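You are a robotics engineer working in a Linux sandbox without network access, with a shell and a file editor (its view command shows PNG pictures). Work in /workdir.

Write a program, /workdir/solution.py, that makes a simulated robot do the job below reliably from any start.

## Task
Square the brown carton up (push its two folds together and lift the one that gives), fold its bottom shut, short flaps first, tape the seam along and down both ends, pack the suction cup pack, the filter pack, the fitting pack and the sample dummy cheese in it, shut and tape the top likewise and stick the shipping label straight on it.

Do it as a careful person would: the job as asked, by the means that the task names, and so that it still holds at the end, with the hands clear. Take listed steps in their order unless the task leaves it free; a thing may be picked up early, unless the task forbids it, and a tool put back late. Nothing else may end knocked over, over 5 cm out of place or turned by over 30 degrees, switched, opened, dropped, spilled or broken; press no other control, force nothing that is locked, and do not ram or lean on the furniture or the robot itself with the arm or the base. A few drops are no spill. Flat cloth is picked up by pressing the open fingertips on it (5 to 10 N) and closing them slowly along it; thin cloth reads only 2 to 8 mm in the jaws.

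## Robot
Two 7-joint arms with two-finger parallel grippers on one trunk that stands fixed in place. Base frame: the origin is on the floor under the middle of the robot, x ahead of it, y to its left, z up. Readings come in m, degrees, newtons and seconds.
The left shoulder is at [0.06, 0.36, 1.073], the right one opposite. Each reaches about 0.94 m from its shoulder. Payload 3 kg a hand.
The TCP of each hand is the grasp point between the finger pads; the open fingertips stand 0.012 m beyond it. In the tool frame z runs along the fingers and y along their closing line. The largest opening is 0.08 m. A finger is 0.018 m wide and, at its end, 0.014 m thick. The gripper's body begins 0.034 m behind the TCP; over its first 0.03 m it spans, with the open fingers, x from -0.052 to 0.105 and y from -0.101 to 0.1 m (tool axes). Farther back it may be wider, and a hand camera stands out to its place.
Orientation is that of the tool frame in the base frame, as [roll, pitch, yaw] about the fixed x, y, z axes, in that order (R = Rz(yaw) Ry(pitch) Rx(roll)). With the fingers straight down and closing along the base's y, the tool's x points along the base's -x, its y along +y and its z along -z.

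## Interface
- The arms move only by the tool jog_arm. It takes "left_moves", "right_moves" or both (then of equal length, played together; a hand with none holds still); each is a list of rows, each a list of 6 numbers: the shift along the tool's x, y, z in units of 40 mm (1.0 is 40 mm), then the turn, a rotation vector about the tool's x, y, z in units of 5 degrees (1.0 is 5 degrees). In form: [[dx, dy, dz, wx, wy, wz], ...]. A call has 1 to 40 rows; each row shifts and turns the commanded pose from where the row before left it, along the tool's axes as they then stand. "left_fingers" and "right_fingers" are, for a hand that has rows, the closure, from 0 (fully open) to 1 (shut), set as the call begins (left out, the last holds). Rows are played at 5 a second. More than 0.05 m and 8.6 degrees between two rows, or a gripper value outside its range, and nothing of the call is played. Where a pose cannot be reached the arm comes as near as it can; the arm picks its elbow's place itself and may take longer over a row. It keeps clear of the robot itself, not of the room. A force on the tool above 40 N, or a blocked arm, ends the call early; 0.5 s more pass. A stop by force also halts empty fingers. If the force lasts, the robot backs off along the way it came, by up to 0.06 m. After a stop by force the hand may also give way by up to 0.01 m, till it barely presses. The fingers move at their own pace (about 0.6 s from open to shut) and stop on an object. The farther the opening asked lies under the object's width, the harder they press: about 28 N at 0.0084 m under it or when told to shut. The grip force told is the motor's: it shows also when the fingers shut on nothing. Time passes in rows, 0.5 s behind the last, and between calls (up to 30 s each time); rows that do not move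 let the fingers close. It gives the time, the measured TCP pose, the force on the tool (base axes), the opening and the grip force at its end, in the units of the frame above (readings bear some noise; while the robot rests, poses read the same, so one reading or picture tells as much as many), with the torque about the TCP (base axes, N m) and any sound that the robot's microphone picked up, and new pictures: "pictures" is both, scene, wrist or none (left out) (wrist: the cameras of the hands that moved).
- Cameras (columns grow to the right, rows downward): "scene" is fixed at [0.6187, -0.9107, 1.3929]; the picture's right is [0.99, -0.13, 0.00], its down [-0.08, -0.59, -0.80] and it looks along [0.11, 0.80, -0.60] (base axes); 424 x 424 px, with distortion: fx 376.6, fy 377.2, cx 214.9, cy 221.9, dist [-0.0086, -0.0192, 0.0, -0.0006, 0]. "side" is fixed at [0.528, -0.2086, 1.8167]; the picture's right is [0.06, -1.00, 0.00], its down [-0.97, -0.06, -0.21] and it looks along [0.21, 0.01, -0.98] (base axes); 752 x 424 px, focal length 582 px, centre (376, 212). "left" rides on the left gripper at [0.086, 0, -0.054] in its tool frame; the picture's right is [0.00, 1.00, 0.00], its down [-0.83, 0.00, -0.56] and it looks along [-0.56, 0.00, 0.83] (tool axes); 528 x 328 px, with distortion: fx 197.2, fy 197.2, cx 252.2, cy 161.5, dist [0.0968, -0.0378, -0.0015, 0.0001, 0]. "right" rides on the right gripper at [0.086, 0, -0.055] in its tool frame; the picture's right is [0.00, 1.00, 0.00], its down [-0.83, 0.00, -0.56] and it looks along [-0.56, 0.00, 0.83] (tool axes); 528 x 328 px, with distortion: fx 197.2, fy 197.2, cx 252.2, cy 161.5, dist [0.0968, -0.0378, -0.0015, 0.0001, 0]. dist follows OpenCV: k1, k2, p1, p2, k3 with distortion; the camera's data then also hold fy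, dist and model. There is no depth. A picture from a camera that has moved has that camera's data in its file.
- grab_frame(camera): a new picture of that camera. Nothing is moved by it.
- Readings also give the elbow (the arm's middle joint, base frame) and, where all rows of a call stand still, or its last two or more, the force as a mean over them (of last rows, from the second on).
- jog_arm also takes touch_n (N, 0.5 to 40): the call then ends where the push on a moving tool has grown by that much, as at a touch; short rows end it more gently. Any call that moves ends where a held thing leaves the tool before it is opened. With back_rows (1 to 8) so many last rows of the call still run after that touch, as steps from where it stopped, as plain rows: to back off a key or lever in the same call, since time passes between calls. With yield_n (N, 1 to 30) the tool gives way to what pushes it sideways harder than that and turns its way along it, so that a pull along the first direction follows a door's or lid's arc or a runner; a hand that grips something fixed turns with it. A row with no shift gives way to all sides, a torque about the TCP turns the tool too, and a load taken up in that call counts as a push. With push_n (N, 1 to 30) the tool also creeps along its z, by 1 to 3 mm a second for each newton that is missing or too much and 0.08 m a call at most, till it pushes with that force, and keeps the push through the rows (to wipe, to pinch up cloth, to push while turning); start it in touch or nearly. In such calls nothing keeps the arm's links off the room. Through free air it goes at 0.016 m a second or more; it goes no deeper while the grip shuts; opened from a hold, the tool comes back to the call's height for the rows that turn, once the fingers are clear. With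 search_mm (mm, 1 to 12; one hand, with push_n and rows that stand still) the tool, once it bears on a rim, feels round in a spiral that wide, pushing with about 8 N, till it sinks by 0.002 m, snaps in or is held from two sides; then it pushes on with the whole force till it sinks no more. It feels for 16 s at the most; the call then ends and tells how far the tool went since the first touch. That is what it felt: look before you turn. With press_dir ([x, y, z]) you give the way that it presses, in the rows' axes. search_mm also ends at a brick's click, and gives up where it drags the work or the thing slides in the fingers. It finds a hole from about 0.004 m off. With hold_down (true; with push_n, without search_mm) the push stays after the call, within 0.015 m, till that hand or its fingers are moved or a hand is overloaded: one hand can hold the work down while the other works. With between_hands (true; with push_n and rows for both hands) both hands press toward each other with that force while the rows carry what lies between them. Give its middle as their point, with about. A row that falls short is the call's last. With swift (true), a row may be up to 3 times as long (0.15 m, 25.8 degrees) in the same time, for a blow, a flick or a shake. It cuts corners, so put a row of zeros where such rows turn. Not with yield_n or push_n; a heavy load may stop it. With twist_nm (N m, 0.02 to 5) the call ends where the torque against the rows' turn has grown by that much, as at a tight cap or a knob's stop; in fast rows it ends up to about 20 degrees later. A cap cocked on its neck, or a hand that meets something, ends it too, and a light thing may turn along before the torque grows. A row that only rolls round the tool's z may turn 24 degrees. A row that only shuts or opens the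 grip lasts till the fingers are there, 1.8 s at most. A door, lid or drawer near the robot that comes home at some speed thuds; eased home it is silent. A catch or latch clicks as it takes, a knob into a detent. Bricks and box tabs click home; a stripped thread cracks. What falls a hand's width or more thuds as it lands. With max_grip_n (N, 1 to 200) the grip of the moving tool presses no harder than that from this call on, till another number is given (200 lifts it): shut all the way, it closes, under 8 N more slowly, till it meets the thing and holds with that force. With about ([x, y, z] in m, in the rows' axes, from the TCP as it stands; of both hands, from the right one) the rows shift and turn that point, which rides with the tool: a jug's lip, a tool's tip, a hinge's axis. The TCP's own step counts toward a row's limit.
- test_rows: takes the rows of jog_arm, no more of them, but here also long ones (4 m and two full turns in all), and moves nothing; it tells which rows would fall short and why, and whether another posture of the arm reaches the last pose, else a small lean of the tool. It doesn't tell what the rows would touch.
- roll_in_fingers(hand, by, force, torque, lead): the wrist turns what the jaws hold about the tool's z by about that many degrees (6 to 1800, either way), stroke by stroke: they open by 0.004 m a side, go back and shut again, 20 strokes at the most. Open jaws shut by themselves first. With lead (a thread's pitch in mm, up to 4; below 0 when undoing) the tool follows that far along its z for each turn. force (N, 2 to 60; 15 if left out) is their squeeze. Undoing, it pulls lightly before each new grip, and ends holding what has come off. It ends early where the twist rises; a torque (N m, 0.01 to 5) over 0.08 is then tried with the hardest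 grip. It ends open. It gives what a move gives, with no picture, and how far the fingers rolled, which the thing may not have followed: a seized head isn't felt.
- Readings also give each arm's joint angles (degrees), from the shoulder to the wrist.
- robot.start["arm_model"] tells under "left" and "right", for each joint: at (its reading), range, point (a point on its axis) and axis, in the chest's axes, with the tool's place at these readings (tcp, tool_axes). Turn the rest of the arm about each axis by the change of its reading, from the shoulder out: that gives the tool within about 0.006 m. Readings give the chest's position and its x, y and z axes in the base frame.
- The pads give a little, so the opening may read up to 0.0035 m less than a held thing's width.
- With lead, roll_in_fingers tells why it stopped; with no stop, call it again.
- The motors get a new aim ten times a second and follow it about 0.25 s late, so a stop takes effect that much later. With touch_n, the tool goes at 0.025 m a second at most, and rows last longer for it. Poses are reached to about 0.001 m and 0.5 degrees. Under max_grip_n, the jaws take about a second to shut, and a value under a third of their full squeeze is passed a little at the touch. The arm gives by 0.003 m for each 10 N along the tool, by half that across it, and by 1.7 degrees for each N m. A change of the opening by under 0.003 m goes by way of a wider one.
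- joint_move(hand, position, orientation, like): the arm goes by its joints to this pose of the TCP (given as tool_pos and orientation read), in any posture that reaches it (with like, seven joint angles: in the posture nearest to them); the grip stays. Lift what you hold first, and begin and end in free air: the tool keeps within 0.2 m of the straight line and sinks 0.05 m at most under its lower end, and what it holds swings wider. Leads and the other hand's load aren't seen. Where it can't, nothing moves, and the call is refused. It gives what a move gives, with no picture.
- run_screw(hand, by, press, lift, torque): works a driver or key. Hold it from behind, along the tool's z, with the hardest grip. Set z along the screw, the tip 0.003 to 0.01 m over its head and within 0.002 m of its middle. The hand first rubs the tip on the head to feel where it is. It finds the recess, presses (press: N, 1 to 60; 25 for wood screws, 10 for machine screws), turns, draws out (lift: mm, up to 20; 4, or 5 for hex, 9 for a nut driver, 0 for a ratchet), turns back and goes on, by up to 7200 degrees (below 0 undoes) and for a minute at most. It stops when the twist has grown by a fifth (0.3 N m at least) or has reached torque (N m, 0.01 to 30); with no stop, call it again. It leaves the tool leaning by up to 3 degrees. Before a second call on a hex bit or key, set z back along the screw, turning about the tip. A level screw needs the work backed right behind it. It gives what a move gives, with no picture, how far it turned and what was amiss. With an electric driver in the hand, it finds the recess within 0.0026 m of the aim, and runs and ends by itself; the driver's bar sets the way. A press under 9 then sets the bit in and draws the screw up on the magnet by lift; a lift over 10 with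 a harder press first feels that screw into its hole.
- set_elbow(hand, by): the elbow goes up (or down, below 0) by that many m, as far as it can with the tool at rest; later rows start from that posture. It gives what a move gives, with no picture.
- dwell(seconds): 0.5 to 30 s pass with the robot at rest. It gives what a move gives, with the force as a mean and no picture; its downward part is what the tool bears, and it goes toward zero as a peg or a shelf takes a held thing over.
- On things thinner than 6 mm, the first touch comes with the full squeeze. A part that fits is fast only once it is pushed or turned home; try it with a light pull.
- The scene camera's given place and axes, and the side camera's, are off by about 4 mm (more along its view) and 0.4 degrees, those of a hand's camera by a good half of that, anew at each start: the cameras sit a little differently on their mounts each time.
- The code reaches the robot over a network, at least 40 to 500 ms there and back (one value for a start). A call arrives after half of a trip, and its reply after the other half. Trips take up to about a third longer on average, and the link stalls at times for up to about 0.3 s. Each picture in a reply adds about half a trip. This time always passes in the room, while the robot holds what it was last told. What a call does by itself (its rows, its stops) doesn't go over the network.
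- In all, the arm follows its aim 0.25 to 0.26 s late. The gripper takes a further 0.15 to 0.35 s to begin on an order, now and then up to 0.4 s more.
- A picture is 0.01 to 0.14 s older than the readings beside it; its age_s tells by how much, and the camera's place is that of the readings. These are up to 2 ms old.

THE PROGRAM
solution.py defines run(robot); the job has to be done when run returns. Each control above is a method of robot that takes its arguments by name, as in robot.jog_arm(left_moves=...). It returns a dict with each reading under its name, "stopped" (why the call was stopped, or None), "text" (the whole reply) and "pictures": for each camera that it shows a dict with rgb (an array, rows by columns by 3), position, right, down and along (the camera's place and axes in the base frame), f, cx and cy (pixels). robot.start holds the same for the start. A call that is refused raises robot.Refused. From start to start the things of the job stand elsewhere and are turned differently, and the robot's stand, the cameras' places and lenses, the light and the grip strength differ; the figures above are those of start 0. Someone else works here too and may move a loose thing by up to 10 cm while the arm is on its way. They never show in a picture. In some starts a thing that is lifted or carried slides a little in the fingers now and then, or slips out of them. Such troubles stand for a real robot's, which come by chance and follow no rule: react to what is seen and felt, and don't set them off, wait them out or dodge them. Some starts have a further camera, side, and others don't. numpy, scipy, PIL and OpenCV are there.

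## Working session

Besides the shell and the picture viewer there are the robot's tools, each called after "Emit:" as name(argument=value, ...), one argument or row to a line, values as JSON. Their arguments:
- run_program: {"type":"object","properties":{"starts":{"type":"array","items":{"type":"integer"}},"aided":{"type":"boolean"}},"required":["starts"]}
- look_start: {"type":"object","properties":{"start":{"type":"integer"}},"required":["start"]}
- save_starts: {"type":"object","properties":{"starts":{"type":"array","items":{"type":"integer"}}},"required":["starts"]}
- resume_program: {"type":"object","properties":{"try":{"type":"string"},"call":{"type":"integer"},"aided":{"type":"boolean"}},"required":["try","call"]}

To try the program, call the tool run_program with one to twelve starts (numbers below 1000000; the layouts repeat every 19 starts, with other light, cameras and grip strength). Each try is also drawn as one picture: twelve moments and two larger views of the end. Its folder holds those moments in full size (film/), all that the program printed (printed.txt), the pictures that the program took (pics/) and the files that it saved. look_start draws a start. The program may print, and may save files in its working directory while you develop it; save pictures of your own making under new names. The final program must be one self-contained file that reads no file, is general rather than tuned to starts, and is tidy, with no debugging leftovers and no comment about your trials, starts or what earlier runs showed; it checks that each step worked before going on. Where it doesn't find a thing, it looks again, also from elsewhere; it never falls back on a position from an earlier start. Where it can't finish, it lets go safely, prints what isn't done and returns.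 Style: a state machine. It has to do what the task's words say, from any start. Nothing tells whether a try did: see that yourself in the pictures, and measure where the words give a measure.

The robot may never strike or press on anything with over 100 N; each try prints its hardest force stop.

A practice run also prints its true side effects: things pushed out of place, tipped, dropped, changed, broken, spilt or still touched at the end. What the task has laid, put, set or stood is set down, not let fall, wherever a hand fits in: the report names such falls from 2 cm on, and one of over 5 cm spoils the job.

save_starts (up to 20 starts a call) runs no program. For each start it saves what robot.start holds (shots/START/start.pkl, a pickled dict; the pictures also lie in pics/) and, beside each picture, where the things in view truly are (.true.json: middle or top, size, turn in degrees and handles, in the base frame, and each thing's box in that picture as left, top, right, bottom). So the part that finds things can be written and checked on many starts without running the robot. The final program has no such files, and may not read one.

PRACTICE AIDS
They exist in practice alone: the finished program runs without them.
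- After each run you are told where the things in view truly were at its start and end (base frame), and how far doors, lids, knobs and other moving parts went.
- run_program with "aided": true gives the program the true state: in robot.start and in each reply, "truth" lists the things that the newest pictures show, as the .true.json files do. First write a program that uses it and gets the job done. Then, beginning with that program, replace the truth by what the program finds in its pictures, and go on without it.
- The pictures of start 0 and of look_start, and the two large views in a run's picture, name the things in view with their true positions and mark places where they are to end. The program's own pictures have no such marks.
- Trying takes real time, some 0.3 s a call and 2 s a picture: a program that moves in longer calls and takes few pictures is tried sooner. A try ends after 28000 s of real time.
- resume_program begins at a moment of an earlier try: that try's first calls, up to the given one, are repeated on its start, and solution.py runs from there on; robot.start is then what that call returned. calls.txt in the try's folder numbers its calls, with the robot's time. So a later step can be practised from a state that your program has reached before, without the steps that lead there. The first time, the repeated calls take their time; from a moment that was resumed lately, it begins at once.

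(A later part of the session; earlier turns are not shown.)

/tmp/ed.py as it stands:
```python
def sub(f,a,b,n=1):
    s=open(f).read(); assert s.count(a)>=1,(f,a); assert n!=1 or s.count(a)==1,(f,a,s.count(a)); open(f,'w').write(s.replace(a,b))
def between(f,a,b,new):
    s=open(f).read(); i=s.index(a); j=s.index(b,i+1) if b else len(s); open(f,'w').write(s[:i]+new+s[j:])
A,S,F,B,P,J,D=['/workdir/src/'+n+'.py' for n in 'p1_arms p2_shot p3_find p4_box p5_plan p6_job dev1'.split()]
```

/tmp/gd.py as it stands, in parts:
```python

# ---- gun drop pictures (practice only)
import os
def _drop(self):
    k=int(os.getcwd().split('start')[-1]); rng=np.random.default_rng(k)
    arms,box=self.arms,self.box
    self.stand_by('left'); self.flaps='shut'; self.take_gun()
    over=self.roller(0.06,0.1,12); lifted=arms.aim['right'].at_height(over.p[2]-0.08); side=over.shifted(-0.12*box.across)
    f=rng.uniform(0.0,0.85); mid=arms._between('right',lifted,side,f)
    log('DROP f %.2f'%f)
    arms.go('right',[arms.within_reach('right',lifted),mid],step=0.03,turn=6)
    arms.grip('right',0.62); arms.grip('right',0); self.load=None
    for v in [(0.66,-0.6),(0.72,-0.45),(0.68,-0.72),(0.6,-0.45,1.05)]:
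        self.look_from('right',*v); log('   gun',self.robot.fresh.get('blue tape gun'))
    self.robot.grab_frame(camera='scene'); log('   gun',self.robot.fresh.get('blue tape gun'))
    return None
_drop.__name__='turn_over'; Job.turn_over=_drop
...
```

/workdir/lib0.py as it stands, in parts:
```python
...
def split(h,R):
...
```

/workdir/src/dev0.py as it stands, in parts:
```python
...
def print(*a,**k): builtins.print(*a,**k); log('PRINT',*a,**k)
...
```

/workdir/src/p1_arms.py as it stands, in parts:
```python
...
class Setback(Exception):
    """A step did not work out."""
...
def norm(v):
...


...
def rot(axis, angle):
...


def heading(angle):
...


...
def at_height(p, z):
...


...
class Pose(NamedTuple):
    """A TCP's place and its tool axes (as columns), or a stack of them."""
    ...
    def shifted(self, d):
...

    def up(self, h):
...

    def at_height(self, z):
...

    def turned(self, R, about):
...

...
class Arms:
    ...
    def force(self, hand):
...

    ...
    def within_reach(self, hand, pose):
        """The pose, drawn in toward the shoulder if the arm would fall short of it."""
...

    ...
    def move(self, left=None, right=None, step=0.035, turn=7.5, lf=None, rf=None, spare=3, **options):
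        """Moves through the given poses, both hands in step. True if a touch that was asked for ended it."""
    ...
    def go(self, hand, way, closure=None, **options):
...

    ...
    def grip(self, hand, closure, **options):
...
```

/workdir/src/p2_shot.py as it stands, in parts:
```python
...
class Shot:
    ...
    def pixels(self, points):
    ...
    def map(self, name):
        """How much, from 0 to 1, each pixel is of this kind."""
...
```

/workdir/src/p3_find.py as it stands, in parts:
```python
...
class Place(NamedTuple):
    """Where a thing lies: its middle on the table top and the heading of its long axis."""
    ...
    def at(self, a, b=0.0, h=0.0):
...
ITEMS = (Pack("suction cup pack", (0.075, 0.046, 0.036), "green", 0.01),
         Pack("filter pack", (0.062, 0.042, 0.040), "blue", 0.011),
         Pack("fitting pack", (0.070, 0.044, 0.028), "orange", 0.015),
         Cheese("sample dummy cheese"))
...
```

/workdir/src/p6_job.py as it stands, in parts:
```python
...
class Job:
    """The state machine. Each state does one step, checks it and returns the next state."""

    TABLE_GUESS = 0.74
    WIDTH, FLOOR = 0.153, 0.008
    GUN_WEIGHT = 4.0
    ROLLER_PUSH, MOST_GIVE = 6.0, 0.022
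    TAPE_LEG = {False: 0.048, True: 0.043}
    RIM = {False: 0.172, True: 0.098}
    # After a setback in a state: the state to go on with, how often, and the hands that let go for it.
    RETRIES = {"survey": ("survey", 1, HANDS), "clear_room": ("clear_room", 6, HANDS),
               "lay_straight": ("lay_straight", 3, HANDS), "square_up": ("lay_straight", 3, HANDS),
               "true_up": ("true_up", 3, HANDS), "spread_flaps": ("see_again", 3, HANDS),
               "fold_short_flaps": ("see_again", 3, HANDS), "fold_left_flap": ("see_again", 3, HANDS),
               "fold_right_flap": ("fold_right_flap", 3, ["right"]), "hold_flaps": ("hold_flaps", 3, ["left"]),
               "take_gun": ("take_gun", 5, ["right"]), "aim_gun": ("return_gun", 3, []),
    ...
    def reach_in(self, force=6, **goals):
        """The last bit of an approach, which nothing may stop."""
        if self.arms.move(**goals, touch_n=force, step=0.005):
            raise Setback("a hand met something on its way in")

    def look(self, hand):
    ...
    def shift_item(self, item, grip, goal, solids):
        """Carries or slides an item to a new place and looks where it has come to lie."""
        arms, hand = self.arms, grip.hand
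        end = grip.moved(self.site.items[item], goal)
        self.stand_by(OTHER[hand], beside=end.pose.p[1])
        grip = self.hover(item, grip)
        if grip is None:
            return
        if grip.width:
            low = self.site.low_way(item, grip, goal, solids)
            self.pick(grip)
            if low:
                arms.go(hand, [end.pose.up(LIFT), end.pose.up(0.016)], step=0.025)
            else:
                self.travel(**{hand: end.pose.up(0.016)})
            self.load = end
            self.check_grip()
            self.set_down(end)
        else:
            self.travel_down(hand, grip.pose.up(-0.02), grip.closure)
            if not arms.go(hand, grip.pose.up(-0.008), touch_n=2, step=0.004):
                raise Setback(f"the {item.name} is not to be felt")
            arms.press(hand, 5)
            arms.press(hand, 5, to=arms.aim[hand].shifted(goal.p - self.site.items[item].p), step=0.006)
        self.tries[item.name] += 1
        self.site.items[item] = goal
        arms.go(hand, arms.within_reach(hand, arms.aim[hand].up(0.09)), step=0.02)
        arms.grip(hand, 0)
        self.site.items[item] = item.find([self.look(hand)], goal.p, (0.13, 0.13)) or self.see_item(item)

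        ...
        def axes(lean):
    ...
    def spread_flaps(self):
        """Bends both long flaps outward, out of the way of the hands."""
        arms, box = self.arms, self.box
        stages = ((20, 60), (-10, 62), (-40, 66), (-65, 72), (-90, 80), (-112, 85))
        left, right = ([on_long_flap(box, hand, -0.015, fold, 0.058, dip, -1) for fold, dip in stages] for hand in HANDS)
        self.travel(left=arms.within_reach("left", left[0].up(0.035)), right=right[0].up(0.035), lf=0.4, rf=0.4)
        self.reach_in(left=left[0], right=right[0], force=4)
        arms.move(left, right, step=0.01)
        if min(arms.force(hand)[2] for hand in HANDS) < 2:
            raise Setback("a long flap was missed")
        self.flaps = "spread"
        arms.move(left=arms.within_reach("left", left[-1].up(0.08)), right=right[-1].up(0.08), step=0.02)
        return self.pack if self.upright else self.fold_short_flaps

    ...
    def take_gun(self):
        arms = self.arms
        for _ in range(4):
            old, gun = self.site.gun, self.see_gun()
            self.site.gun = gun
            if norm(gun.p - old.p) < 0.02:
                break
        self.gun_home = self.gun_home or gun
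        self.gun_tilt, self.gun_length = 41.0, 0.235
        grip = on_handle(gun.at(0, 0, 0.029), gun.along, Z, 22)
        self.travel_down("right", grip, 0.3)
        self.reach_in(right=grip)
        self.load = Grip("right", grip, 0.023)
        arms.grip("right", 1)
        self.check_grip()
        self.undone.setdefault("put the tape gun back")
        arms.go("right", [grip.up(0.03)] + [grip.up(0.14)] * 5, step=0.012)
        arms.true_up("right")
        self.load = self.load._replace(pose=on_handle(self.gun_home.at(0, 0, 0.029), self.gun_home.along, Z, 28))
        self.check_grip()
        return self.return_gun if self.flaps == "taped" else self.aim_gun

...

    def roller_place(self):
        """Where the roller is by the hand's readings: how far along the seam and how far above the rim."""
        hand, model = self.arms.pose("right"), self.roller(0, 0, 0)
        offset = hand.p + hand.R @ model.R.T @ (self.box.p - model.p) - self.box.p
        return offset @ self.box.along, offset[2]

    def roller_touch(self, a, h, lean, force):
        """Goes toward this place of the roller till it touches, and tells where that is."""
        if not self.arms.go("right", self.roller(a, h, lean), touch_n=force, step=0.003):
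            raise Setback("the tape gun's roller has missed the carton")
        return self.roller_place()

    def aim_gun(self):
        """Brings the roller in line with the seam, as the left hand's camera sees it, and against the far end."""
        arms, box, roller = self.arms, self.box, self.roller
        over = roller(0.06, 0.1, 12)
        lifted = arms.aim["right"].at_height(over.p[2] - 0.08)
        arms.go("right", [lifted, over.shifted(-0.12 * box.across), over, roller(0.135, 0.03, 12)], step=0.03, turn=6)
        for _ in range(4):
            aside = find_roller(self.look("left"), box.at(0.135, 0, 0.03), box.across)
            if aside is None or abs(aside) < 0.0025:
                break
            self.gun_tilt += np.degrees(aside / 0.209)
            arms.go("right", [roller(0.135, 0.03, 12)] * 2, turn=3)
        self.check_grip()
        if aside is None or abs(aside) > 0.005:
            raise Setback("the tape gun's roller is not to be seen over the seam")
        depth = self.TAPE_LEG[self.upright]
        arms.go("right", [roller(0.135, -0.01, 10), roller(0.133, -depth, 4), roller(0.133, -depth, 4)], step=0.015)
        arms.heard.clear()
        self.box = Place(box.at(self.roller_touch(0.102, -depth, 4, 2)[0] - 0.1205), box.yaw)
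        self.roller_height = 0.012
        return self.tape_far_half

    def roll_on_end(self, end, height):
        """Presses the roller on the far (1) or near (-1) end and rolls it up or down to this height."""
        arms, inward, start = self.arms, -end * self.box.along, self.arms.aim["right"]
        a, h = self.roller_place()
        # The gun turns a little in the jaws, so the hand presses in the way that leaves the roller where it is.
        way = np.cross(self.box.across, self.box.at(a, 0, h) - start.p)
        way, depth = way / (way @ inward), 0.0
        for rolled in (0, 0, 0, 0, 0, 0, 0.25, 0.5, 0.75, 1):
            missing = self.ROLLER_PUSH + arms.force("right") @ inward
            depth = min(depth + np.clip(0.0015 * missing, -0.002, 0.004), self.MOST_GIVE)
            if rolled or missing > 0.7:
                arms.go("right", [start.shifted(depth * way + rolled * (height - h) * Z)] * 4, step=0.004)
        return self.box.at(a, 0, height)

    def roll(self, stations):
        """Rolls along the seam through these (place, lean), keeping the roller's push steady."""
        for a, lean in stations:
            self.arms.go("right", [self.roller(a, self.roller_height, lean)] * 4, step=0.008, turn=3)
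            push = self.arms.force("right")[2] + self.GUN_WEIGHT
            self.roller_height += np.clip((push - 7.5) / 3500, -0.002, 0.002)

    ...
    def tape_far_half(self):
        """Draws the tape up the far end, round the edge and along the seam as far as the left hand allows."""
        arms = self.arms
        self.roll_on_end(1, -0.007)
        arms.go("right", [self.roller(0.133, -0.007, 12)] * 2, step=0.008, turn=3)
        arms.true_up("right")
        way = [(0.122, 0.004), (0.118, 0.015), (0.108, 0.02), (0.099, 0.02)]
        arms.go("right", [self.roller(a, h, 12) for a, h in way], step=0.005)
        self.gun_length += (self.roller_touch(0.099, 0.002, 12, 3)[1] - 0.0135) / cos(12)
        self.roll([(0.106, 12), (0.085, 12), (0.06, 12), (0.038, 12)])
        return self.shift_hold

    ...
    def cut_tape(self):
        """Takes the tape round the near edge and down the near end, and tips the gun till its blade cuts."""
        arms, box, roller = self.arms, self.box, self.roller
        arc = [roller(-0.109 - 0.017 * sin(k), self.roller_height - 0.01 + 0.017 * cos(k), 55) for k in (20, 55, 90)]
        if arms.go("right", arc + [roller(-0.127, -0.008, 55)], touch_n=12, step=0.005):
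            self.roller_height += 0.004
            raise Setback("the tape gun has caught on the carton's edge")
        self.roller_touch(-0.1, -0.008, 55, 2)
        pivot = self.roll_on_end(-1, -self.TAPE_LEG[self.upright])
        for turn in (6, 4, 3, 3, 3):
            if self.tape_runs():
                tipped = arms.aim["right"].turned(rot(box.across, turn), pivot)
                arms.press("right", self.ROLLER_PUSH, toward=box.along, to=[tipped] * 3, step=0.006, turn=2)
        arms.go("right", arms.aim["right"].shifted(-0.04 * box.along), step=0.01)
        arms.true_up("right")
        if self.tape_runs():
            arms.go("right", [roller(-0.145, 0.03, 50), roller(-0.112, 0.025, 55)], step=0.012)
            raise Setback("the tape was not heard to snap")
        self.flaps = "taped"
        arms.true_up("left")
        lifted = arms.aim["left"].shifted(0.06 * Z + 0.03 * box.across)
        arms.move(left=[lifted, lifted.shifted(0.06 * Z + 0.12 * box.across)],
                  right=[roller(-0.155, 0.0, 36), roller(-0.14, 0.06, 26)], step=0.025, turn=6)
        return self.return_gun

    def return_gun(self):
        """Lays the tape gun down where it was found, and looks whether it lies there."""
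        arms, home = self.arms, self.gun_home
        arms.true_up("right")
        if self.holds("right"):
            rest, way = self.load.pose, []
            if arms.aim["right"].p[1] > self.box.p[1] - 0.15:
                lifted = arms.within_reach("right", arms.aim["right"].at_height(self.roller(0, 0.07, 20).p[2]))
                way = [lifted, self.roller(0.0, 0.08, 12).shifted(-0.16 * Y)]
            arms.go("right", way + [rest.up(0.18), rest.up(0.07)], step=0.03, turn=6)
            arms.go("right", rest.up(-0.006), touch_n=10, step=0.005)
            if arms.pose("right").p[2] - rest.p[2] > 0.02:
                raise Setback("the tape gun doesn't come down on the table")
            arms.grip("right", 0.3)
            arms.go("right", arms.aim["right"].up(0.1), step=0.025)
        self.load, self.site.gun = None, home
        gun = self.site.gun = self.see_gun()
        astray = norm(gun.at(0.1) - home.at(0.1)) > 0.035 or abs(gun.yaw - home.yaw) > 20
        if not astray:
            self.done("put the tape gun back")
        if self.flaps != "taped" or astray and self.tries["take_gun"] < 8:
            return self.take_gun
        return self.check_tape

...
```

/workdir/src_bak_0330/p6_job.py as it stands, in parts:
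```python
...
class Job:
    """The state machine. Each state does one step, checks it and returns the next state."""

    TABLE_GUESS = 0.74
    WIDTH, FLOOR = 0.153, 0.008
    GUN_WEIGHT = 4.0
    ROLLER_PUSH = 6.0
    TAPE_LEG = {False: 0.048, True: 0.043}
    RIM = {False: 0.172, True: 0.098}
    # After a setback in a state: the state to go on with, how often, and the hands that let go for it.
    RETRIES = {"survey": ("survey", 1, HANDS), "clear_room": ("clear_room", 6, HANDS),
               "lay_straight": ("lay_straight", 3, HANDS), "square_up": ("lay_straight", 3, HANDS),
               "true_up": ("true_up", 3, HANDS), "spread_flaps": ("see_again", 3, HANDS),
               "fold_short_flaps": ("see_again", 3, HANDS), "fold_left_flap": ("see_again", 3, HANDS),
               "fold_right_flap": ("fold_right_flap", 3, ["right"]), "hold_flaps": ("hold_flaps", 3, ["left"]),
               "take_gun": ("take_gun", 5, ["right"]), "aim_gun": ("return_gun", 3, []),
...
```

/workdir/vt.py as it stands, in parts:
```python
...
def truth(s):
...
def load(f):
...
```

```bash
cd /workdir && grep -rhi "mean" runs/0[0-3]*/log.txt runs/0[0-3]*/printed.txt runs/054_start82/calls.txt 2>/dev/null | head -5 | cut -c1-400; head -c 600 runs/054_start82/calls.txt; for s in 82 79; do awk '/STATE tape_near_half/{c=1} /STATE return_gun/{c=0} c' runs/054_start$s/log.txt | cut -c1-170; done
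```

```text
1 1.1 s jog_arm
2 3.2 s joint_move
3 4.6 s joint_move
4 4.8 s grab_frame
5 5.1 s grab_frame
6 8.1 s jog_arm
7 8.3 s grab_frame
8 12.3 s jog_arm
9 14.6 s jog_arm
10 15.8 s jog_arm
11 22.3 s jog_arm
12 23.8 s jog_arm
13 24.0 s grab_frame
14 30.0 s jog_arm
15 30.2 s grab_frame
16 32.3 s jog_arm
17 34.4 s jog_arm
18 36.4 s jog_arm
19 38.1 s jog_arm
20 40.0 s jog_arm
21 42.1 s jog_arm
22 44.0 s jog_arm
23 45.6 s jog_arm
24 47.5 s jog_arm
25 47.7 s grab_frame
26 54.6 s jog_arm
27 54.8 s grab_frame
28 57.0 s jog_arm
29 58.7 s jog_arm
30 61.0 s jog_arm
31 63.5 s jog_arm
32 65.2 s jog_arm
33 67.5 s jogSTATE tape_near_half call 135 t=345 03:25:11
# 136 roll:1688 t=348 R[0.659 -0.250 1.134] F[1.3 0.4 2.8] w0.0219 g37 q[-18 8 13 112 68 75 43] >>heard: rip
# 137 roll:1688 t=351 R[0.597 -0.250 1.125] F[0.5 0.0 3.8] w0.0219 g37 q[-19 -3 13 127 75 74 28] >>heard: rip
# 138 roll:1688 t=354 R[0.534 -0.250 1.110] F[-1.1 1.1 3.1] w0.0219 g37 q[-19 -13 11 141 80 74 14] >>heard: rip
# 139 roll:1688 t=356 R[0.484 -0.253 1.094] F[-0.3 -0.6 2.1] w0.0219 g37 q[-18 -21 9 152 84 75 2] >>heard: rip
# 140 roll:1688 t=359 R[0.443 -0.252 1.077] F[-1.1 -0.7 1.9] w0.0219 g37 q[-18 -27 7 161 87 76 -7] >>heard: rip
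# 141 roll:1688 t=361 R[0.424 -0.251 1.069] F[-0.3 -0.8 2.2] w0.0219 g37 q[-19 -31 8 165 89 77 -11] >>heard: rip
STATE cut_tape call 141 t=361 03:25:43
# 142 cut_tape:1729 t=364 R[0.400 -0.252 1.051] F[0.2 0.6 -4.2] w0.0219 g37 q[-19 -33 7 169 88 78 -12]
# 143 roller_touch:1645 t=365 R[0.405 -0.253 1.050] F[-0.5 0.3 -4.2] w0.0219 g37 q[-19 -32 7 168 88 77 -13] >>heard: rip STOP touch
    rollerplace -0.1229 -0.0086
    rollerplace -0.1229 -0.0086
# 144 roll_on_end:1682 t=367 R[0.407 -0.253 1.055] F[-0.5 0.4 -3.1] w0.0219 g38 q[-19 -32 7 168 88 77 -12]
# 145 roll_on_end:1682 t=368 R[0.411 -0.253 1.058] F[-5.3 0.4 -3.9] w0.0218 g37 q[-19 -32 7 167 87 77 -11]
# 146 roll_on_end:1682 t=370 R[0.412 -0.253 1.059] F[-5.1 0.5 -4.2] w0.0218 g37 q[-19 -32 7 167 88 77 -10]
# 147 roll_on_end:1682 t=371 R[0.414 -0.253 1.060] F[-5.6 0.2 -4.7] w0.0220 g38 q[-19 -32 7 167 88 77 -10]
# 148 roll_on_end:1682 t=373 R[0.414 -0.252 1.056] F[-13.5 -0.1 7.4] w0.0220 g37 q[-19 -31 7 167 88 77 -12]
# 149 roll_on_end:1682 t=375 R[0.410 -0.252 1.047] F[-21.3 -1.2 17.2] w0.0221 g37 q[-19 -30 7 168 89 77 -16]
# 150 roll_on_end:1682 t=377 R[0.409 -0.253 1.037] F[-22.8 -3.3 21.0] w0.0224 g38 q[-19 -28 6 168 90 78 -19]
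# 151 roll_on_end:1682 t=380 R[0.406 -0.253 1.023] F[-21.9 -3.1 19.0] w0.0236 g37 q[-18 -26 6 169 90 78 -23]
# 152 cut_tape:1737 t=381 R[0.414 -0.252 1.037] F[-2.7 0.2 7.8] w0.0242 g37 q[-18 -27 7 166 88 76 -13]
# 153 cut_tape:1737 t=383 R[0.422 -0.252 1.047] F[-2.1 -0.8 8.1] w0.0247 g36 q[-18 -27 7 164 87 76 -7]
# 154 cut_tape:1737 t=385 R[0.428 -0.251 1.054] F[-1.5 -0.8 9.1] w0.0247 g37 q[-18 -27 8 163 85 76 -3]
# 155 cut_tape:1737 t=386 R[0.434 -0.251 1.060] F[-0.6 -0.8 9.1] w0.0251 g37 q[-18 -26 8 161 84 76 2]
# 156 cut_tape:1737 t=388 R[0.441 -0.251 1.067] F[-2.4 -0.2 11.1] w0.0252 g37 q[-18 -26 8 159 82 76 6]
# 157 cut_tape:1738 t=389 R[0.400 -0.251 1.062] F[-1.2 -0.5 -3.8] w0.0222 g37 q[-18 -34 7 166 79 78 11] >>heard: snap
# 158 cut_tape:1746 t=392 L[0.679 -0.035 1.038] F[-0.1 0.1 -0.3] w0.0560 g0 q[4 30 28 93 24 45 -77] R[0.478 -0.251 1.175] F[-0.7 -0.5 -3.9] w0.0219 g37 q[-18 -27 7 144 73
STATE tape_near_half call 149 t=377 03:25:04
# 150 roll:1688 t=379 R[0.673 -0.211 1.136] F[0.1 0.9 3.6] w0.0220 g21 q[-24 6 29 111 56 59 54] >>heard: rip
# 151 roll:1688 t=382 R[0.612 -0.212 1.127] F[0.6 -0.4 3.5] w0.0220 g21 q[-24 -7 28 127 70 56 38] >>heard: rip, rip
# 152 roll:1688 t=385 R[0.547 -0.213 1.112] F[0.1 0.8 -0.5] w0.0220 g21 q[-21 -20 25 142 83 55 22] >>heard: rip
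# 153 roll:1688 t=388 R[0.498 -0.212 1.094] F[0.4 0.5 3.2] w0.0218 g21 q[-20 -29 25 154 95 55 10] >>heard: rip
# 154 roll:1688 t=390 R[0.458 -0.213 1.078] F[-1.6 0.5 2.4] w0.0218 g21 q[-16 -37 24 163 103 56 -0] >>heard: rip
# 155 roll:1688 t=392 R[0.436 -0.213 1.070] F[0.0 1.2 -0.2] w0.0218 g21 q[-14 -41 24 168 107 56 -4] >>heard: rip
STATE cut_tape call 155 t=392 03:25:30
# 156 cut_tape:1729 t=394 R[0.411 -0.214 1.051] F[0.0 -1.0 -5.1] w0.0218 g21 q[-13 -45 24 172 106 57 -3]
# 157 roller_touch:1645 t=396 R[0.423 -0.215 1.051] F[-0.2 -0.2 -4.1] w0.0218 g20 q[-14 -41 24 170 106 57 -4] STOP touch
    rollerplace -0.1196 -0.0130
    rollerplace -0.1196 -0.0130
# 158 roll_on_end:1682 t=398 R[0.427 -0.214 1.055] F[-2.0 0.2 -4.1] w0.0222 g21 q[-14 -41 24 169 106 57 -3]
# 159 roll_on_end:1682 t=400 R[0.431 -0.214 1.059] F[-1.5 1.0 -3.4] w0.0226 g21 q[-15 -41 24 168 105 57 -2]
# 160 roll_on_end:1682 t=401 R[0.435 -0.214 1.063] F[-3.8 -0.3 -3.0] w0.0234 g21 q[-15 -40 24 168 105 57 -2] >>heard: rip
# 161 roll_on_end:1682 t=403 R[0.439 -0.214 1.066] F[-3.2 0.6 -4.3] w0.0240 g21 q[-15 -40 24 167 104 57 -2]
# 162 roll_on_end:1682 t=404 R[0.442 -0.214 1.070] F[-2.1 0.6 -5.3] w0.0244 g22 q[-15 -39 24 166 104 57 -1]
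# 163 roll_on_end:1682 t=406 R[0.445 -0.214 1.073] F[-2.0 -0.2 -4.6] w0.0249 g21 q[-16 -39 24 165 103 56 -1]
# 164 roll_on_end:1682 t=408 R[0.445 -0.214 1.064] F[-1.3 -0.6 -4.1] w0.0252 g21 q[-16 -38 24 166 105 56 -3]
# 165 roll_on_end:1682 t=409 R[0.446 -0.213 1.056] F[-2.9 0.2 -3.5] w0.0253 g21 q[-16 -36 24 166 105 56 -5]
# 166 roll_on_end:1682 t=411 R[0.446 -0.214 1.048] F[-2.9 0.3 -3.8] w0.0253 g21 q[-16 -35 24 166 107 56 -7]
# 167 roll_on_end:1682 t=413 R[0.446 -0.214 1.039] F[-2.8 -0.4 -3.0] w0.0250 g21 q[-16 -33 25 166 108 56 -9]
# 168 cut_tape:1737 t=415 R[0.461 -0.213 1.052] F[-3.3 0.4 -3.9] w0.0248 g21 q[-17 -32 24 162 100 55 1] >>heard: snap
# 169 cut_tape:1738 t=416 R[0.421 -0.213 1.051] F[0.1 -0.1 -4.4] w0.0241 g22 q[-14 -41 23 169 101 56 3]
# 170 cut_tape:1746 t=419 L[0.688 0.005 1.039] F[-0.1 0.0 -0.4] w0.0561 g0 q[4 27 24 95 28 48 -82] R[0.493 -0.213 1.176] F[1.1 -0.5 -4.9] w0.0223 g21 q[-20 -32 20 143 70 
```

```bash
cd /workdir && for s in 61 71 73 74 77 79 82 85 87 88 89 90; do echo $s $(grep DROP runs/054_start$s/log.txt) $(grep "   gun {" runs/054_start$s/log.txt | tail -1 | sed "s/'name': 'blue tape gun', //; s/'size[^]]*\],//"); done; grep -h "^PRINT" runs/054*/log.txt | grep -v "Not done"
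```

```text
61 DROP f 0.32 gun {'centre': [0.619, -0.53, 0.769], 'yaw': 8.0, 'tilt': 0, 'foot_top_z': [0.74, 0.798], 'handles': [[0.529, -0.561, 0.769]]}
71 DROP f 0.22 gun {'centre': [0.723, -0.54, 0.769], 'yaw': -23.0, 'tilt': 0, 'foot_top_z': [0.74, 0.798], 'handles': [[0.63, -0.52, 0.769]]}
73 DROP f 0.42 gun {'centre': [0.601, -0.459, 0.769], 'yaw': -55.0, 'tilt': 0, 'foot_top_z': [0.74, 0.798], 'handles': [[0.533, -0.392, 0.769]]}
74 DROP f 0.76
77 DROP f 0.67
79 DROP f 0.78 gun {'centre': [0.875, -0.292, 0.767], 'yaw': -116.0, 'tilt': 176, 'foot_top_z': [0.727, 0.808], 'handles': [[0.931, -0.215, 0.761]]}
82 DROP f 0.85
85 DROP f 0.04 gun {'centre': [0.692, -0.517, 0.769], 'yaw': -19.0, 'tilt': 0, 'foot_top_z': [0.74, 0.798], 'handles': [[0.598, -0.502, 0.769]]}
87 DROP f 0.49
88 DROP f 0.18 gun {'centre': [0.793, -0.631, 0.769], 'yaw': 13.0, 'tilt': 0, 'foot_top_z': [0.74, 0.798], 'handles': [[0.706, -0.669, 0.769]]}
89 DROP f 0.49 gun {'centre': [0.956, -0.275, 0.793], 'yaw': -80.0, 'tilt': 127, 'foot_top_z': [0.682, 0.905], 'handles': [[0.951, -0.182, 0.777]]}
90 DROP f 0.32 gun {'centre': [0.825, -0.282, 0.767], 'yaw': 22.0, 'tilt': 176, 'foot_top_z': [0.727, 0.808], 'handles': [[0.732, -0.3, 0.761]]}
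PRINT clear_room: a hand met something on its way in
PRINT check_tape: tape is missing from the seam or from an end
PRINT check_tape: tape is missing from the seam or from an end
PRINT square_up: a hand met something on its way in
PRINT clear_room: the left hand's jaws read 0.000 m instead of 0.050 m
PRINT clear_room: stopped in row 4 (left hand): the held thing left the tool; the commanded pose is now the measured one
```

```bash
cd /workdir && for s in 77 85 88; do echo == $s; grep -m1 -B7 -A9 "^PRINT" runs/054_start$s/log.txt | sed 's/ q\[[^]]*\]//g' | cut -c1-170; done; for s in 73; do grep -m2 -B4 "^PRINT spread" runs/053_start$s/log.txt | sed 's/ q\[[^]]*\]//g' | cut -c1-200; done
```

```text
== 77
    find sample dummy cheese at 0.696 0.036 yaw 0 score 0.82 err 1.0 -0.0 mm -39.0 deg
STATE clear_room call 23 t=47 03:17:59
# 24 travel:1185 t=52 L[0.585 -0.003 0.856] F[0.6 0.1 -0.6] w0.0799 g0
# 25 look left ['shift_item', 'hover']
    find suction cup pack at 0.585 -0.003 yaw 25 score 0.80 err 0.0 0.0 mm 0.0 deg
# 26 travel_down:1349 t=54 L[0.584 -0.004 0.800] F[-0.5 -0.4 0.7] w0.0680 g0
# 27 reach_in:1209 t=56 L[0.584 -0.005 0.788] F[0.3 0.5 0.6] w0.0680 g0 STOP touch
PRINT clear_room: a hand met something on its way in
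# 28 open_and_rise:1168 t=57 R[0.665 -0.599 1.082] F[-0.4 -0.5 -0.8] w0.0803 g0
# 29 open_and_rise:1168 t=59 L[0.584 -0.004 0.788] F[-0.2 0.8 0.0] w0.0802 g0
# 30 open_and_rise:1170 t=60 L[0.585 -0.005 0.844] F[0.4 0.7 0.7] w0.0802 g0
# 31 travel:1185 t=66 L[0.662 0.180 1.081] F[1.3 0.8 0.9] w0.0802 g0
STATE clear_room call 31 t=66 03:18:25
# 32 travel:1185 t=73 L[0.584 -0.002 0.861] F[-0.5 -0.2 1.5] w0.0802 g0
# 33 look left ['shift_item', 'hover']
    find suction cup pack at 0.591 -0.077 yaw 28 score 0.81 err 0.0 0.0 mm -0.7 deg
STATE clear_room call 33 t=73 03:18:36
== 85
STATE lay_straight call 17 t=36 03:18:50
# 18 travel:1185 t=38 R[0.635 -0.200 0.980] F[0.0 -1.1 0.8] w0.0801 g0
# 19 look right ['lay_straight', 'look_from']
    find brown carton at 0.641 -0.200 yaw -91 score 1.21 err 1.0 1.0 mm -0.7 deg
STATE square_up call 19 t=38 03:18:54
# 20 travel:1185 t=43 L[0.644 -0.006 0.782] F[-0.2 0.3 0.7] w0.0478 g0 R[0.639 -0.400 0.786] F[-1.4 0.1 0.9] w0.0477 g0
# 21 reach_in:1209 t=46 L[0.642 -0.003 0.755] F[-0.2 -0.6 -0.8] w0.0478 g0 R[0.639 -0.405 0.755] F[-0.5 0.6 -0.1] w0.0477 g0 STOP touch
PRINT square_up: a hand met something on its way in
# 22 open_and_rise:1168 t=47 R[0.639 -0.405 0.755] F[-0.3 -0.7 3.7] w0.0680 g0
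# 23 open_and_rise:1170 t=49 R[0.640 -0.418 0.806] F[0.2 -0.2 -0.2] w0.0681 g0
# 24 travel:1185 t=52 R[0.662 -0.600 1.083] F[-0.6 0.4 0.9] w0.0681 g0
# 25 open_and_rise:1168 t=54 L[0.642 -0.003 0.756] F[0.2 -0.5 0.1] w0.0681 g0
# 26 open_and_rise:1170 t=56 L[0.643 -0.003 0.808] F[0.2 0.2 0.3] w0.0681 g0
# 27 travel:1185 t=60 L[0.664 0.181 1.084] F[0.1 -0.4 0.2] w0.0681 g0
STATE lay_straight call 27 t=60 03:19:09
# 28 travel:1185 t=63 R[0.645 -0.200 0.980] F[-0.3 0.0 -1.0] w0.0801 g0
# 29 look right ['lay_straight', 'look_from']
== 88
STATE clear_room call 25 t=53 03:19:01
# 26 travel:1185 t=60 L[0.739 -0.065 0.856] F[0.3 0.2 -0.4] w0.0795 g0
# 27 look left ['shift_item', 'hover']
    find sample dummy cheese at 0.743 -0.059 yaw 0 score 0.75 err 0.0 -0.0 mm 21.0 deg
# 28 travel_down:1349 t=62 L[0.741 -0.057 0.798] F[0.2 0.8 0.2] w0.0716 g0
# 29 reach_in:1209 t=65 L[0.741 -0.059 0.768] F[-0.6 0.8 -0.2] w0.0716 g0
# 30 pick:1343 t=67 L[0.741 -0.059 0.768] F[0.1 1.4 -0.3] w0.0000 g27
PRINT clear_room: the left hand's jaws read 0.000 m instead of 0.050 m
# 31 open_and_rise:1168 t=69 R[0.665 -0.598 1.081] F[0.0 0.9 -0.7] w0.0801 g0
# 32 open_and_rise:1168 t=71 L[0.741 -0.059 0.768] F[-0.1 0.0 0.4] w0.0199 g0
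# 33 open_and_rise:1170 t=72 L[0.734 -0.060 0.823] F[-0.1 -0.4 -0.8] w0.0199 g0
# 34 travel:1185 t=76 L[0.659 0.179 1.082] F[0.6 0.2 -0.2] w0.0199 g0
STATE clear_room call 34 t=76 03:19:24
# 35 travel:1185 t=82 L[0.743 -0.058 0.855] F[-0.1 -0.2 -0.4] w0.0800 g0
# 36 look left ['shift_item', 'hover']
    find sample dummy cheese at 0.790 -0.129 yaw 0 score 0.74 err 1.0 -1.0 mm 29.0 deg
STATE clear_room call 36 t=82 03:19:33
    box [ 0.6944 -0.2104  0.8379] yaw 0.6 skew 1.0 score 0.60 up 0.03
STATE spread_flaps_top call 184 t=470 02:53:27
# 185 travel:1185 t=475 L[0.675 -0.159 0.939] F[-0 -0 -1] w0.0480 R[0.679 -0.266 0.934] F[1 -0 -0] w0.0479
# 186 reach_in:1209 t=477 L[0.678 -0.153 0.904] F[-1 -0 -0] w0.0480 R[0.679 -0.267 0.908] F[-0 -1 0] w0.0479 STOP touch
PRINT spread_flaps: a hand met something on its way in
--
    box [ 0.6948 -0.2098  0.8379] yaw -0.0 skew 2.0 score 0.59 up 0.03
STATE spread_flaps_top call 194 t=494 02:53:50
# 195 travel:1185 t=498 L[0.679 -0.155 0.939] F[1 1 -1] w0.0478 R[0.680 -0.265 0.934] F[0 -0 -1] w0.0478
# 196 reach_in:1209 t=501 L[0.679 -0.155 0.896] F[-0 0 -0] w0.0478 R[0.680 -0.266 0.900] F[-0 -0 0] w0.0481 STOP touch
PRINT spread_flaps: a hand met something on its way in
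```

```bash
cd /workdir && cat > /tmp/x.py <<'E'
exec(open('/tmp/ed.py').read())
between(J,'''    def roll_on_end(self, end, height):''','''    def roll(self, stations):''','''    def roll_on_end(self, end, height, first_push, turn=0):
        """Rolls up or down the far (1) or near (-1) end to this height, and gives the roller's place there."""
        arms, box, start = self.arms, self.box, self.arms.aim["right"]
        a, h = self.roller_place()
        roller, inward, shift = box.at(a, 0, h), -end * box.along, np.zeros(3)
        # Under load the gun turns in the jaws, so the hand presses in the way that leaves the roller where it is.
        way = np.cross(box.across, roller - start.p)
        for rolled in (0, 0, 0, 0, 0.25, 0.5, 0.75, 1):
            push = -arms.force("right") @ inward
            if rolled or push < first_push:
                step = np.clip(0.0015 * (self.ROLLER_PUSH - push), -0.008, 0.0035)
                shift += step * (way / (way @ inward) if 1.5 < push < 9 else inward)
                pose = start.turned(rot(box.across, -turn * rolled), roller).shifted(shift).up(rolled * (height - h))
                arms.go("right", [pose] * 4, step=0.005, turn=2)
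        return box.at(a, 0, height)

''')
sub(J,"    ROLLER_PUSH, MOST_GIVE = 6.0, 0.022\n","    ROLLER_PUSH = 6.0\n")
sub(J,"self.roll_on_end(1, -0.007)","self.roll_on_end(1, -0.007, 5.3)")
sub(J,"self.roll_on_end(-1, -self.TAPE_LEG[self.upright])","self.roll_on_end(-1, -self.TAPE_LEG[self.upright], 2.5, 6)")
sub(J,"for turn in (6, 4, 3, 3, 3):","for turn in (6, 6, 4, 3, 3, 3):")
sub(J,"[roller(-0.127, -0.008, 55)], touch_n=12","[roller(-0.127, -0.011, 55)], touch_n=12")
sub(J,"self.roller_touch(-0.1, -0.008, 55, 2)","self.roller_touch(-0.1, -0.011, 55, 2)")
# low carry
sub(J,'''        arms.go("right", [grip.up(0.03)] + [grip.up(0.14)] * 5, step=0.012)
''','''        arms.go("right", [grip.up(0.03)] + [grip.up(0.11)] * 5, step=0.012)
''')
between(J,'''    def roller_place(self):''','''    def roller_touch(self''','''    def roller_offset(self):
        """The roller's place in the tool's axes."""
        model = self.roller(0, 0, 0)
        return model.R.T @ (self.box.p - model.p)

    def roller_place(self):
        """Where the roller is by the hand's readings: how far along the seam and how far above the rim."""
        hand = self.arms.pose("right")
        offset = hand.p + hand.R @ self.roller_offset() - self.box.p
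        return offset @ self.box.along, offset[2]

    def gun_beside(self, a):
        """Two poses of the upright gun to the right of the carton: just above the table and just above the rim."""
        return [self.roller(a, h, 12).shifted(-0.15 * self.box.across) for h in (self.table + 0.06 - self.box.p[2], 0.04)]

    def swing_gun(self, start, goal):
        """Poses that turn the gun from start to goal while its head goes straight and so stays near the table."""
        offset, way = self.roller_offset(), []
        for f in np.linspace(0.125, 1, 8):
            R = self.arms.between("right", start, goal, f).R
            head = (1 - f) * (start.p + start.R @ offset) + f * (goal.p + goal.R @ offset)
            way.append(self.arms.within_reach("right", Pose(head - R @ offset, R)))
        return way

''')
sub(J,'''        over = roller(0.06, 0.1, 12)
        lifted = arms.aim["right"].at_height(over.p[2] - 0.08)
        arms.go("right", [lifted, over.shifted(-0.12 * box.across), over, roller(0.135, 0.03, 12)], step=0.03, turn=6)
''','''        low, high = self.gun_beside(0.07)
        way = [*self.swing_gun(arms.aim["right"], low), high, roller(0.1, 0.04, 12), roller(0.135, 0.03, 12)]
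        arms.go("right", way, step=0.03, turn=7)
''')
between(J,'''            rest, way = self.load.pose, []''','''            arms.go("right", rest.up(-0.006), touch_n=10''','''            rest, here, way = self.load.pose, arms.aim["right"], []
            if here.p[1] > self.box.p[1] - 0.12:
                low, high = self.gun_beside(0.0)
                here, way = low, [arms.within_reach("right", here.at_height(max(here.p[2], high.p[2]))), high, low]
            arms.go("right", way + self.swing_gun(here, rest.up(0.09)), step=0.03, turn=7)
''')
s=open(A).read().replace('_between','between'); open(A,'w').write(s)
sub(J,'''        if self.arms.move(**goals, touch_n=force, step=0.005):
            raise Setback("a hand met something on its way in")
''','''        stopped = self.arms.move(**goals, touch_n=force, step=0.005)
        if stopped and max(norm(self.arms.pose(hand).p - goal.p) for hand, goal in goals.items()) > 0.004:
            raise Setback("a hand met something on its way in")
''')
sub(J,'''        self.reach_in(left=left[0], right=right[0], force=4)
        arms.move(left, right, step=0.01)
''','''        self.reach_in(left=left[0], right=right[0], force=8)
        arms.move(left, right, step=0.01)
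''')
sub(J,"if not arms.go(hand, grip.pose.up(-0.008), touch_n=2, step=0.004):","if not arms.go(hand, grip.pose.up(-0.025), touch_n=2, step=0.004):")
E
python3 - < /tmp/x.py; grep -n "_between\|def between" src/*.py /tmp/gd.py | head
cat > /tmp/x.py <<'E'
# gather all shots with tumbled packs (truth tilt>30)
exec(open('/workdir/vt.py').read())
import time
out=[]
for f in sorted(glob.glob('/workdir/runs/05[1-4]_*/shot_*_[lr]*.pkl')):
    p=pickle.load(open(f,'rb'))
    for it in ITEMS[:3]:
        t=p['truth'].get(it.name)
        if t and t.get('tilt',0)>30 and t['foot_top_z'][0]<0.745: out.append((f,it.name))
pickle.dump(out,open('/tmp/tumb.pkl','wb')); print(len(out)); print(Counter((f.split('/')[3],n) for f,n in out))
E
python3 - < /tmp/x.py
```

```text
src/p1_arms.py:168:    def between(self, hand, a, b, f):
/tmp/gd.py:9:    f=rng.uniform(0.0,0.85); mid=arms._between('right',lifted,side,f)
38
Counter({('053_start87', 'filter pack'): 24, ('052_start60', 'suction cup pack'): 9, ('053_start87', 'suction cup pack'): 5})
```

```bash
cd /workdir && cat > /tmp/x.py <<'E'
exec(open('/workdir/vt.py').read())
from scipy.optimize import least_squares
L=pickle.load(open('/tmp/tumb.pkl','rb'))
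ways = np.array([heading(k)[:2] for k in range(0, 360, 10)]).T
def outlines(self,shot,mode):
    colour=(shot.map(self.tint)>0.6).astype(np.uint8)
    if mode:
        near=cv2.dilate(colour,np.ones((25,25),np.uint8))
        both=((shot.map(self.tint)+near*np.maximum(shot.map('plain'),0 if mode==1 else shot.map('black')))>0.6).astype(np.uint8)
        both=cv2.morphologyEx(both,cv2.MORPH_CLOSE,np.ones((3,3),np.uint8))
        colour=both
    patches=cv2.findContours(colour,cv2.RETR_EXTERNAL,1)[0]
    return [(p[:,0]@ways).max(axis=0)+0.8 for p in patches if cv2.contourArea(p)>400]
for f,n in L[::2]:
    S=load(f); it=[i for i in ITEMS if i.name==n][0]; t=S.truth[n]; c=at_height(t['centre'],.74); s=''
    length,width,height=it.upright
    for mode in (0,1,2):
        best={}
        for seen in outlines(it,S,mode):
            def misfit(guess,size):
                place=Place(c+(*guess[:2],0),guess[2])
                corners=[place.at(*np.multiply(size,k)) for k in product((-.5,.5),(-.5,.5),(0,1))]
                return ((S.pixels(corners)@ways).max(axis=0)-seen)/np.mean(seen)
            for k,size in enumerate((it.upright,(length,height,width),(width,height,length))):
                for yaw in (0,60,120):
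                    fit=least_squares(misfit,(0,0,yaw),x_scale=(.001,.001,2),args=(size,),max_nfev=20)
                    if np.all(np.abs(fit.x[:2])<.05): best[k]=min(best.get(k,(9,)),(np.sqrt(np.mean(fit.fun**2)),norm(fit.x[:2])*1e3))
        s+=' | '+' '.join('%.3f/%2.0f'%best[k] for k in sorted(best))
    print(f[-26:-4],n[:4],t['tilt'],'%.3f'%(t['foot_top_z'][1]-.74),s)
E
python3 - < /tmp/x.py
```

```text
_start60/shot_205_left suct 90 0.046  | 0.042/ 6 0.019/ 1 0.154/19 | 0.138/11 0.121/ 7 0.153/16 | 0.142/11 0.125/ 7 0.151/16
_start60/shot_218_left suct 90 0.046  | 0.061/ 5 0.026/ 1 0.081/14 | 0.146/ 9 0.136/ 8 0.124/17 | 0.148/ 9 0.138/ 8 0.125/17
_start60/shot_240_left suct 90 0.046  | 0.063/ 5 0.027/ 1 0.079/15 | 0.145/ 8 0.136/ 8 0.124/17 | 0.146/ 8 0.137/ 8 0.124/17
_start60/shot_262_left suct 90 0.046  | 0.061/ 4 0.033/ 1 0.083/15 | 0.144/ 8 0.129/ 8 0.120/17 | 0.142/ 9 0.134/ 9 0.120/17
_start60/shot_284_left suct 90 0.046  | 0.063/ 4 0.031/ 0 0.087/15 | 0.101/ 4 0.081/ 7 0.107/20 | 0.114/ 8 0.110/ 8 0.089/19
_start87/shot_217_left suct 90 0.046  | 0.061/ 8 0.037/ 1 0.189/20 | 0.117/11 0.080/ 6 0.138/18 | 0.154/12 0.116/ 8 0.141/18
_start87/shot_229_left suct 90 0.046  | 0.078/ 5 0.036/ 1 0.064/10 | 0.078/ 5 0.036/ 1 0.064/10 | 0.074/ 4 0.028/ 0 0.068/11
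start87/shot_259_right filt 90 0.042  | 0.110/ 3 0.108/ 2 0.163/10 | 0.025/ 2 0.024/ 1 0.084/10 | 0.026/ 2 0.024/ 1 0.084/10
start87/shot_263_right filt 90 0.042  | 0.075/ 2 0.073/ 2 0.085/ 8 | 0.018/ 1 0.016/ 1 0.035/ 9 | 0.019/ 1 0.016/ 0 0.035/ 9
_start87/shot_268_left filt 90 0.042  | 0.089/ 4 0.084/ 3 0.150/ 4 | 0.017/ 1 0.013/ 0 0.122/ 6 | 0.017/ 1 0.013/ 0 0.122/ 6
start87/shot_278_right filt 90 0.042  | 0.109/ 2 0.107/ 1 0.161/10 | 0.025/ 2 0.024/ 1 0.084/10 | 0.024/ 2 0.023/ 1 0.086/11
_start87/shot_283_left filt 90 0.042  | 0.099/ 1 0.090/ 1 0.063/ 5 | 0.028/ 1 0.033/ 1 0.119/ 5 | 0.028/ 1 0.033/ 1 0.119/ 5
_start87/shot_294_left filt 90 0.042  | 0.096/ 4 0.091/ 3 0.160/ 4 | 0.017/ 1 0.014/ 0 0.125/ 7 | 0.017/ 1 0.014/ 0 0.125/ 7
start87/shot_304_right filt 90 0.042  | 0.106/ 2 0.104/ 1 0.159/10 | 0.018/ 2 0.018/ 1 0.079/10 | 0.020/ 2 0.019/ 1 0.079/11
_start87/shot_309_left filt 90 0.042  | 0.102/ 1 0.092/ 1 0.061/ 5 | 0.033/ 1 0.037/ 1 0.114/ 5 | 0.033/ 1 0.037/ 1 0.114/ 5
_start87/shot_320_left filt 90 0.042  | 0.102/ 5 0.098/ 4 0.166/ 3 | 0.016/ 1 0.014/ 0 0.123/ 6 | 0.016/ 1 0.014/ 0 0.123/ 6
start87/shot_330_right filt 90 0.042  | 0.107/ 2 0.105/ 1 0.160/10 | 0.020/ 2 0.018/ 1 0.080/10 | 0.022/ 2 0.019/ 1 0.081/10
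_start87/shot_335_left filt 90 0.042  | 0.101/ 1 0.092/ 1 0.057/ 5 | 0.028/ 1 0.034/ 1 0.121/ 5 | 0.028/ 1 0.034/ 1 0.121/ 5
_start87/shot_346_left filt 90 0.042  | 0.095/ 4 0.090/ 3 0.157/ 4 | 0.015/ 1 0.013/ 0 0.122/ 7 | 0.015/ 1 0.013/ 0 0.122/ 7
```

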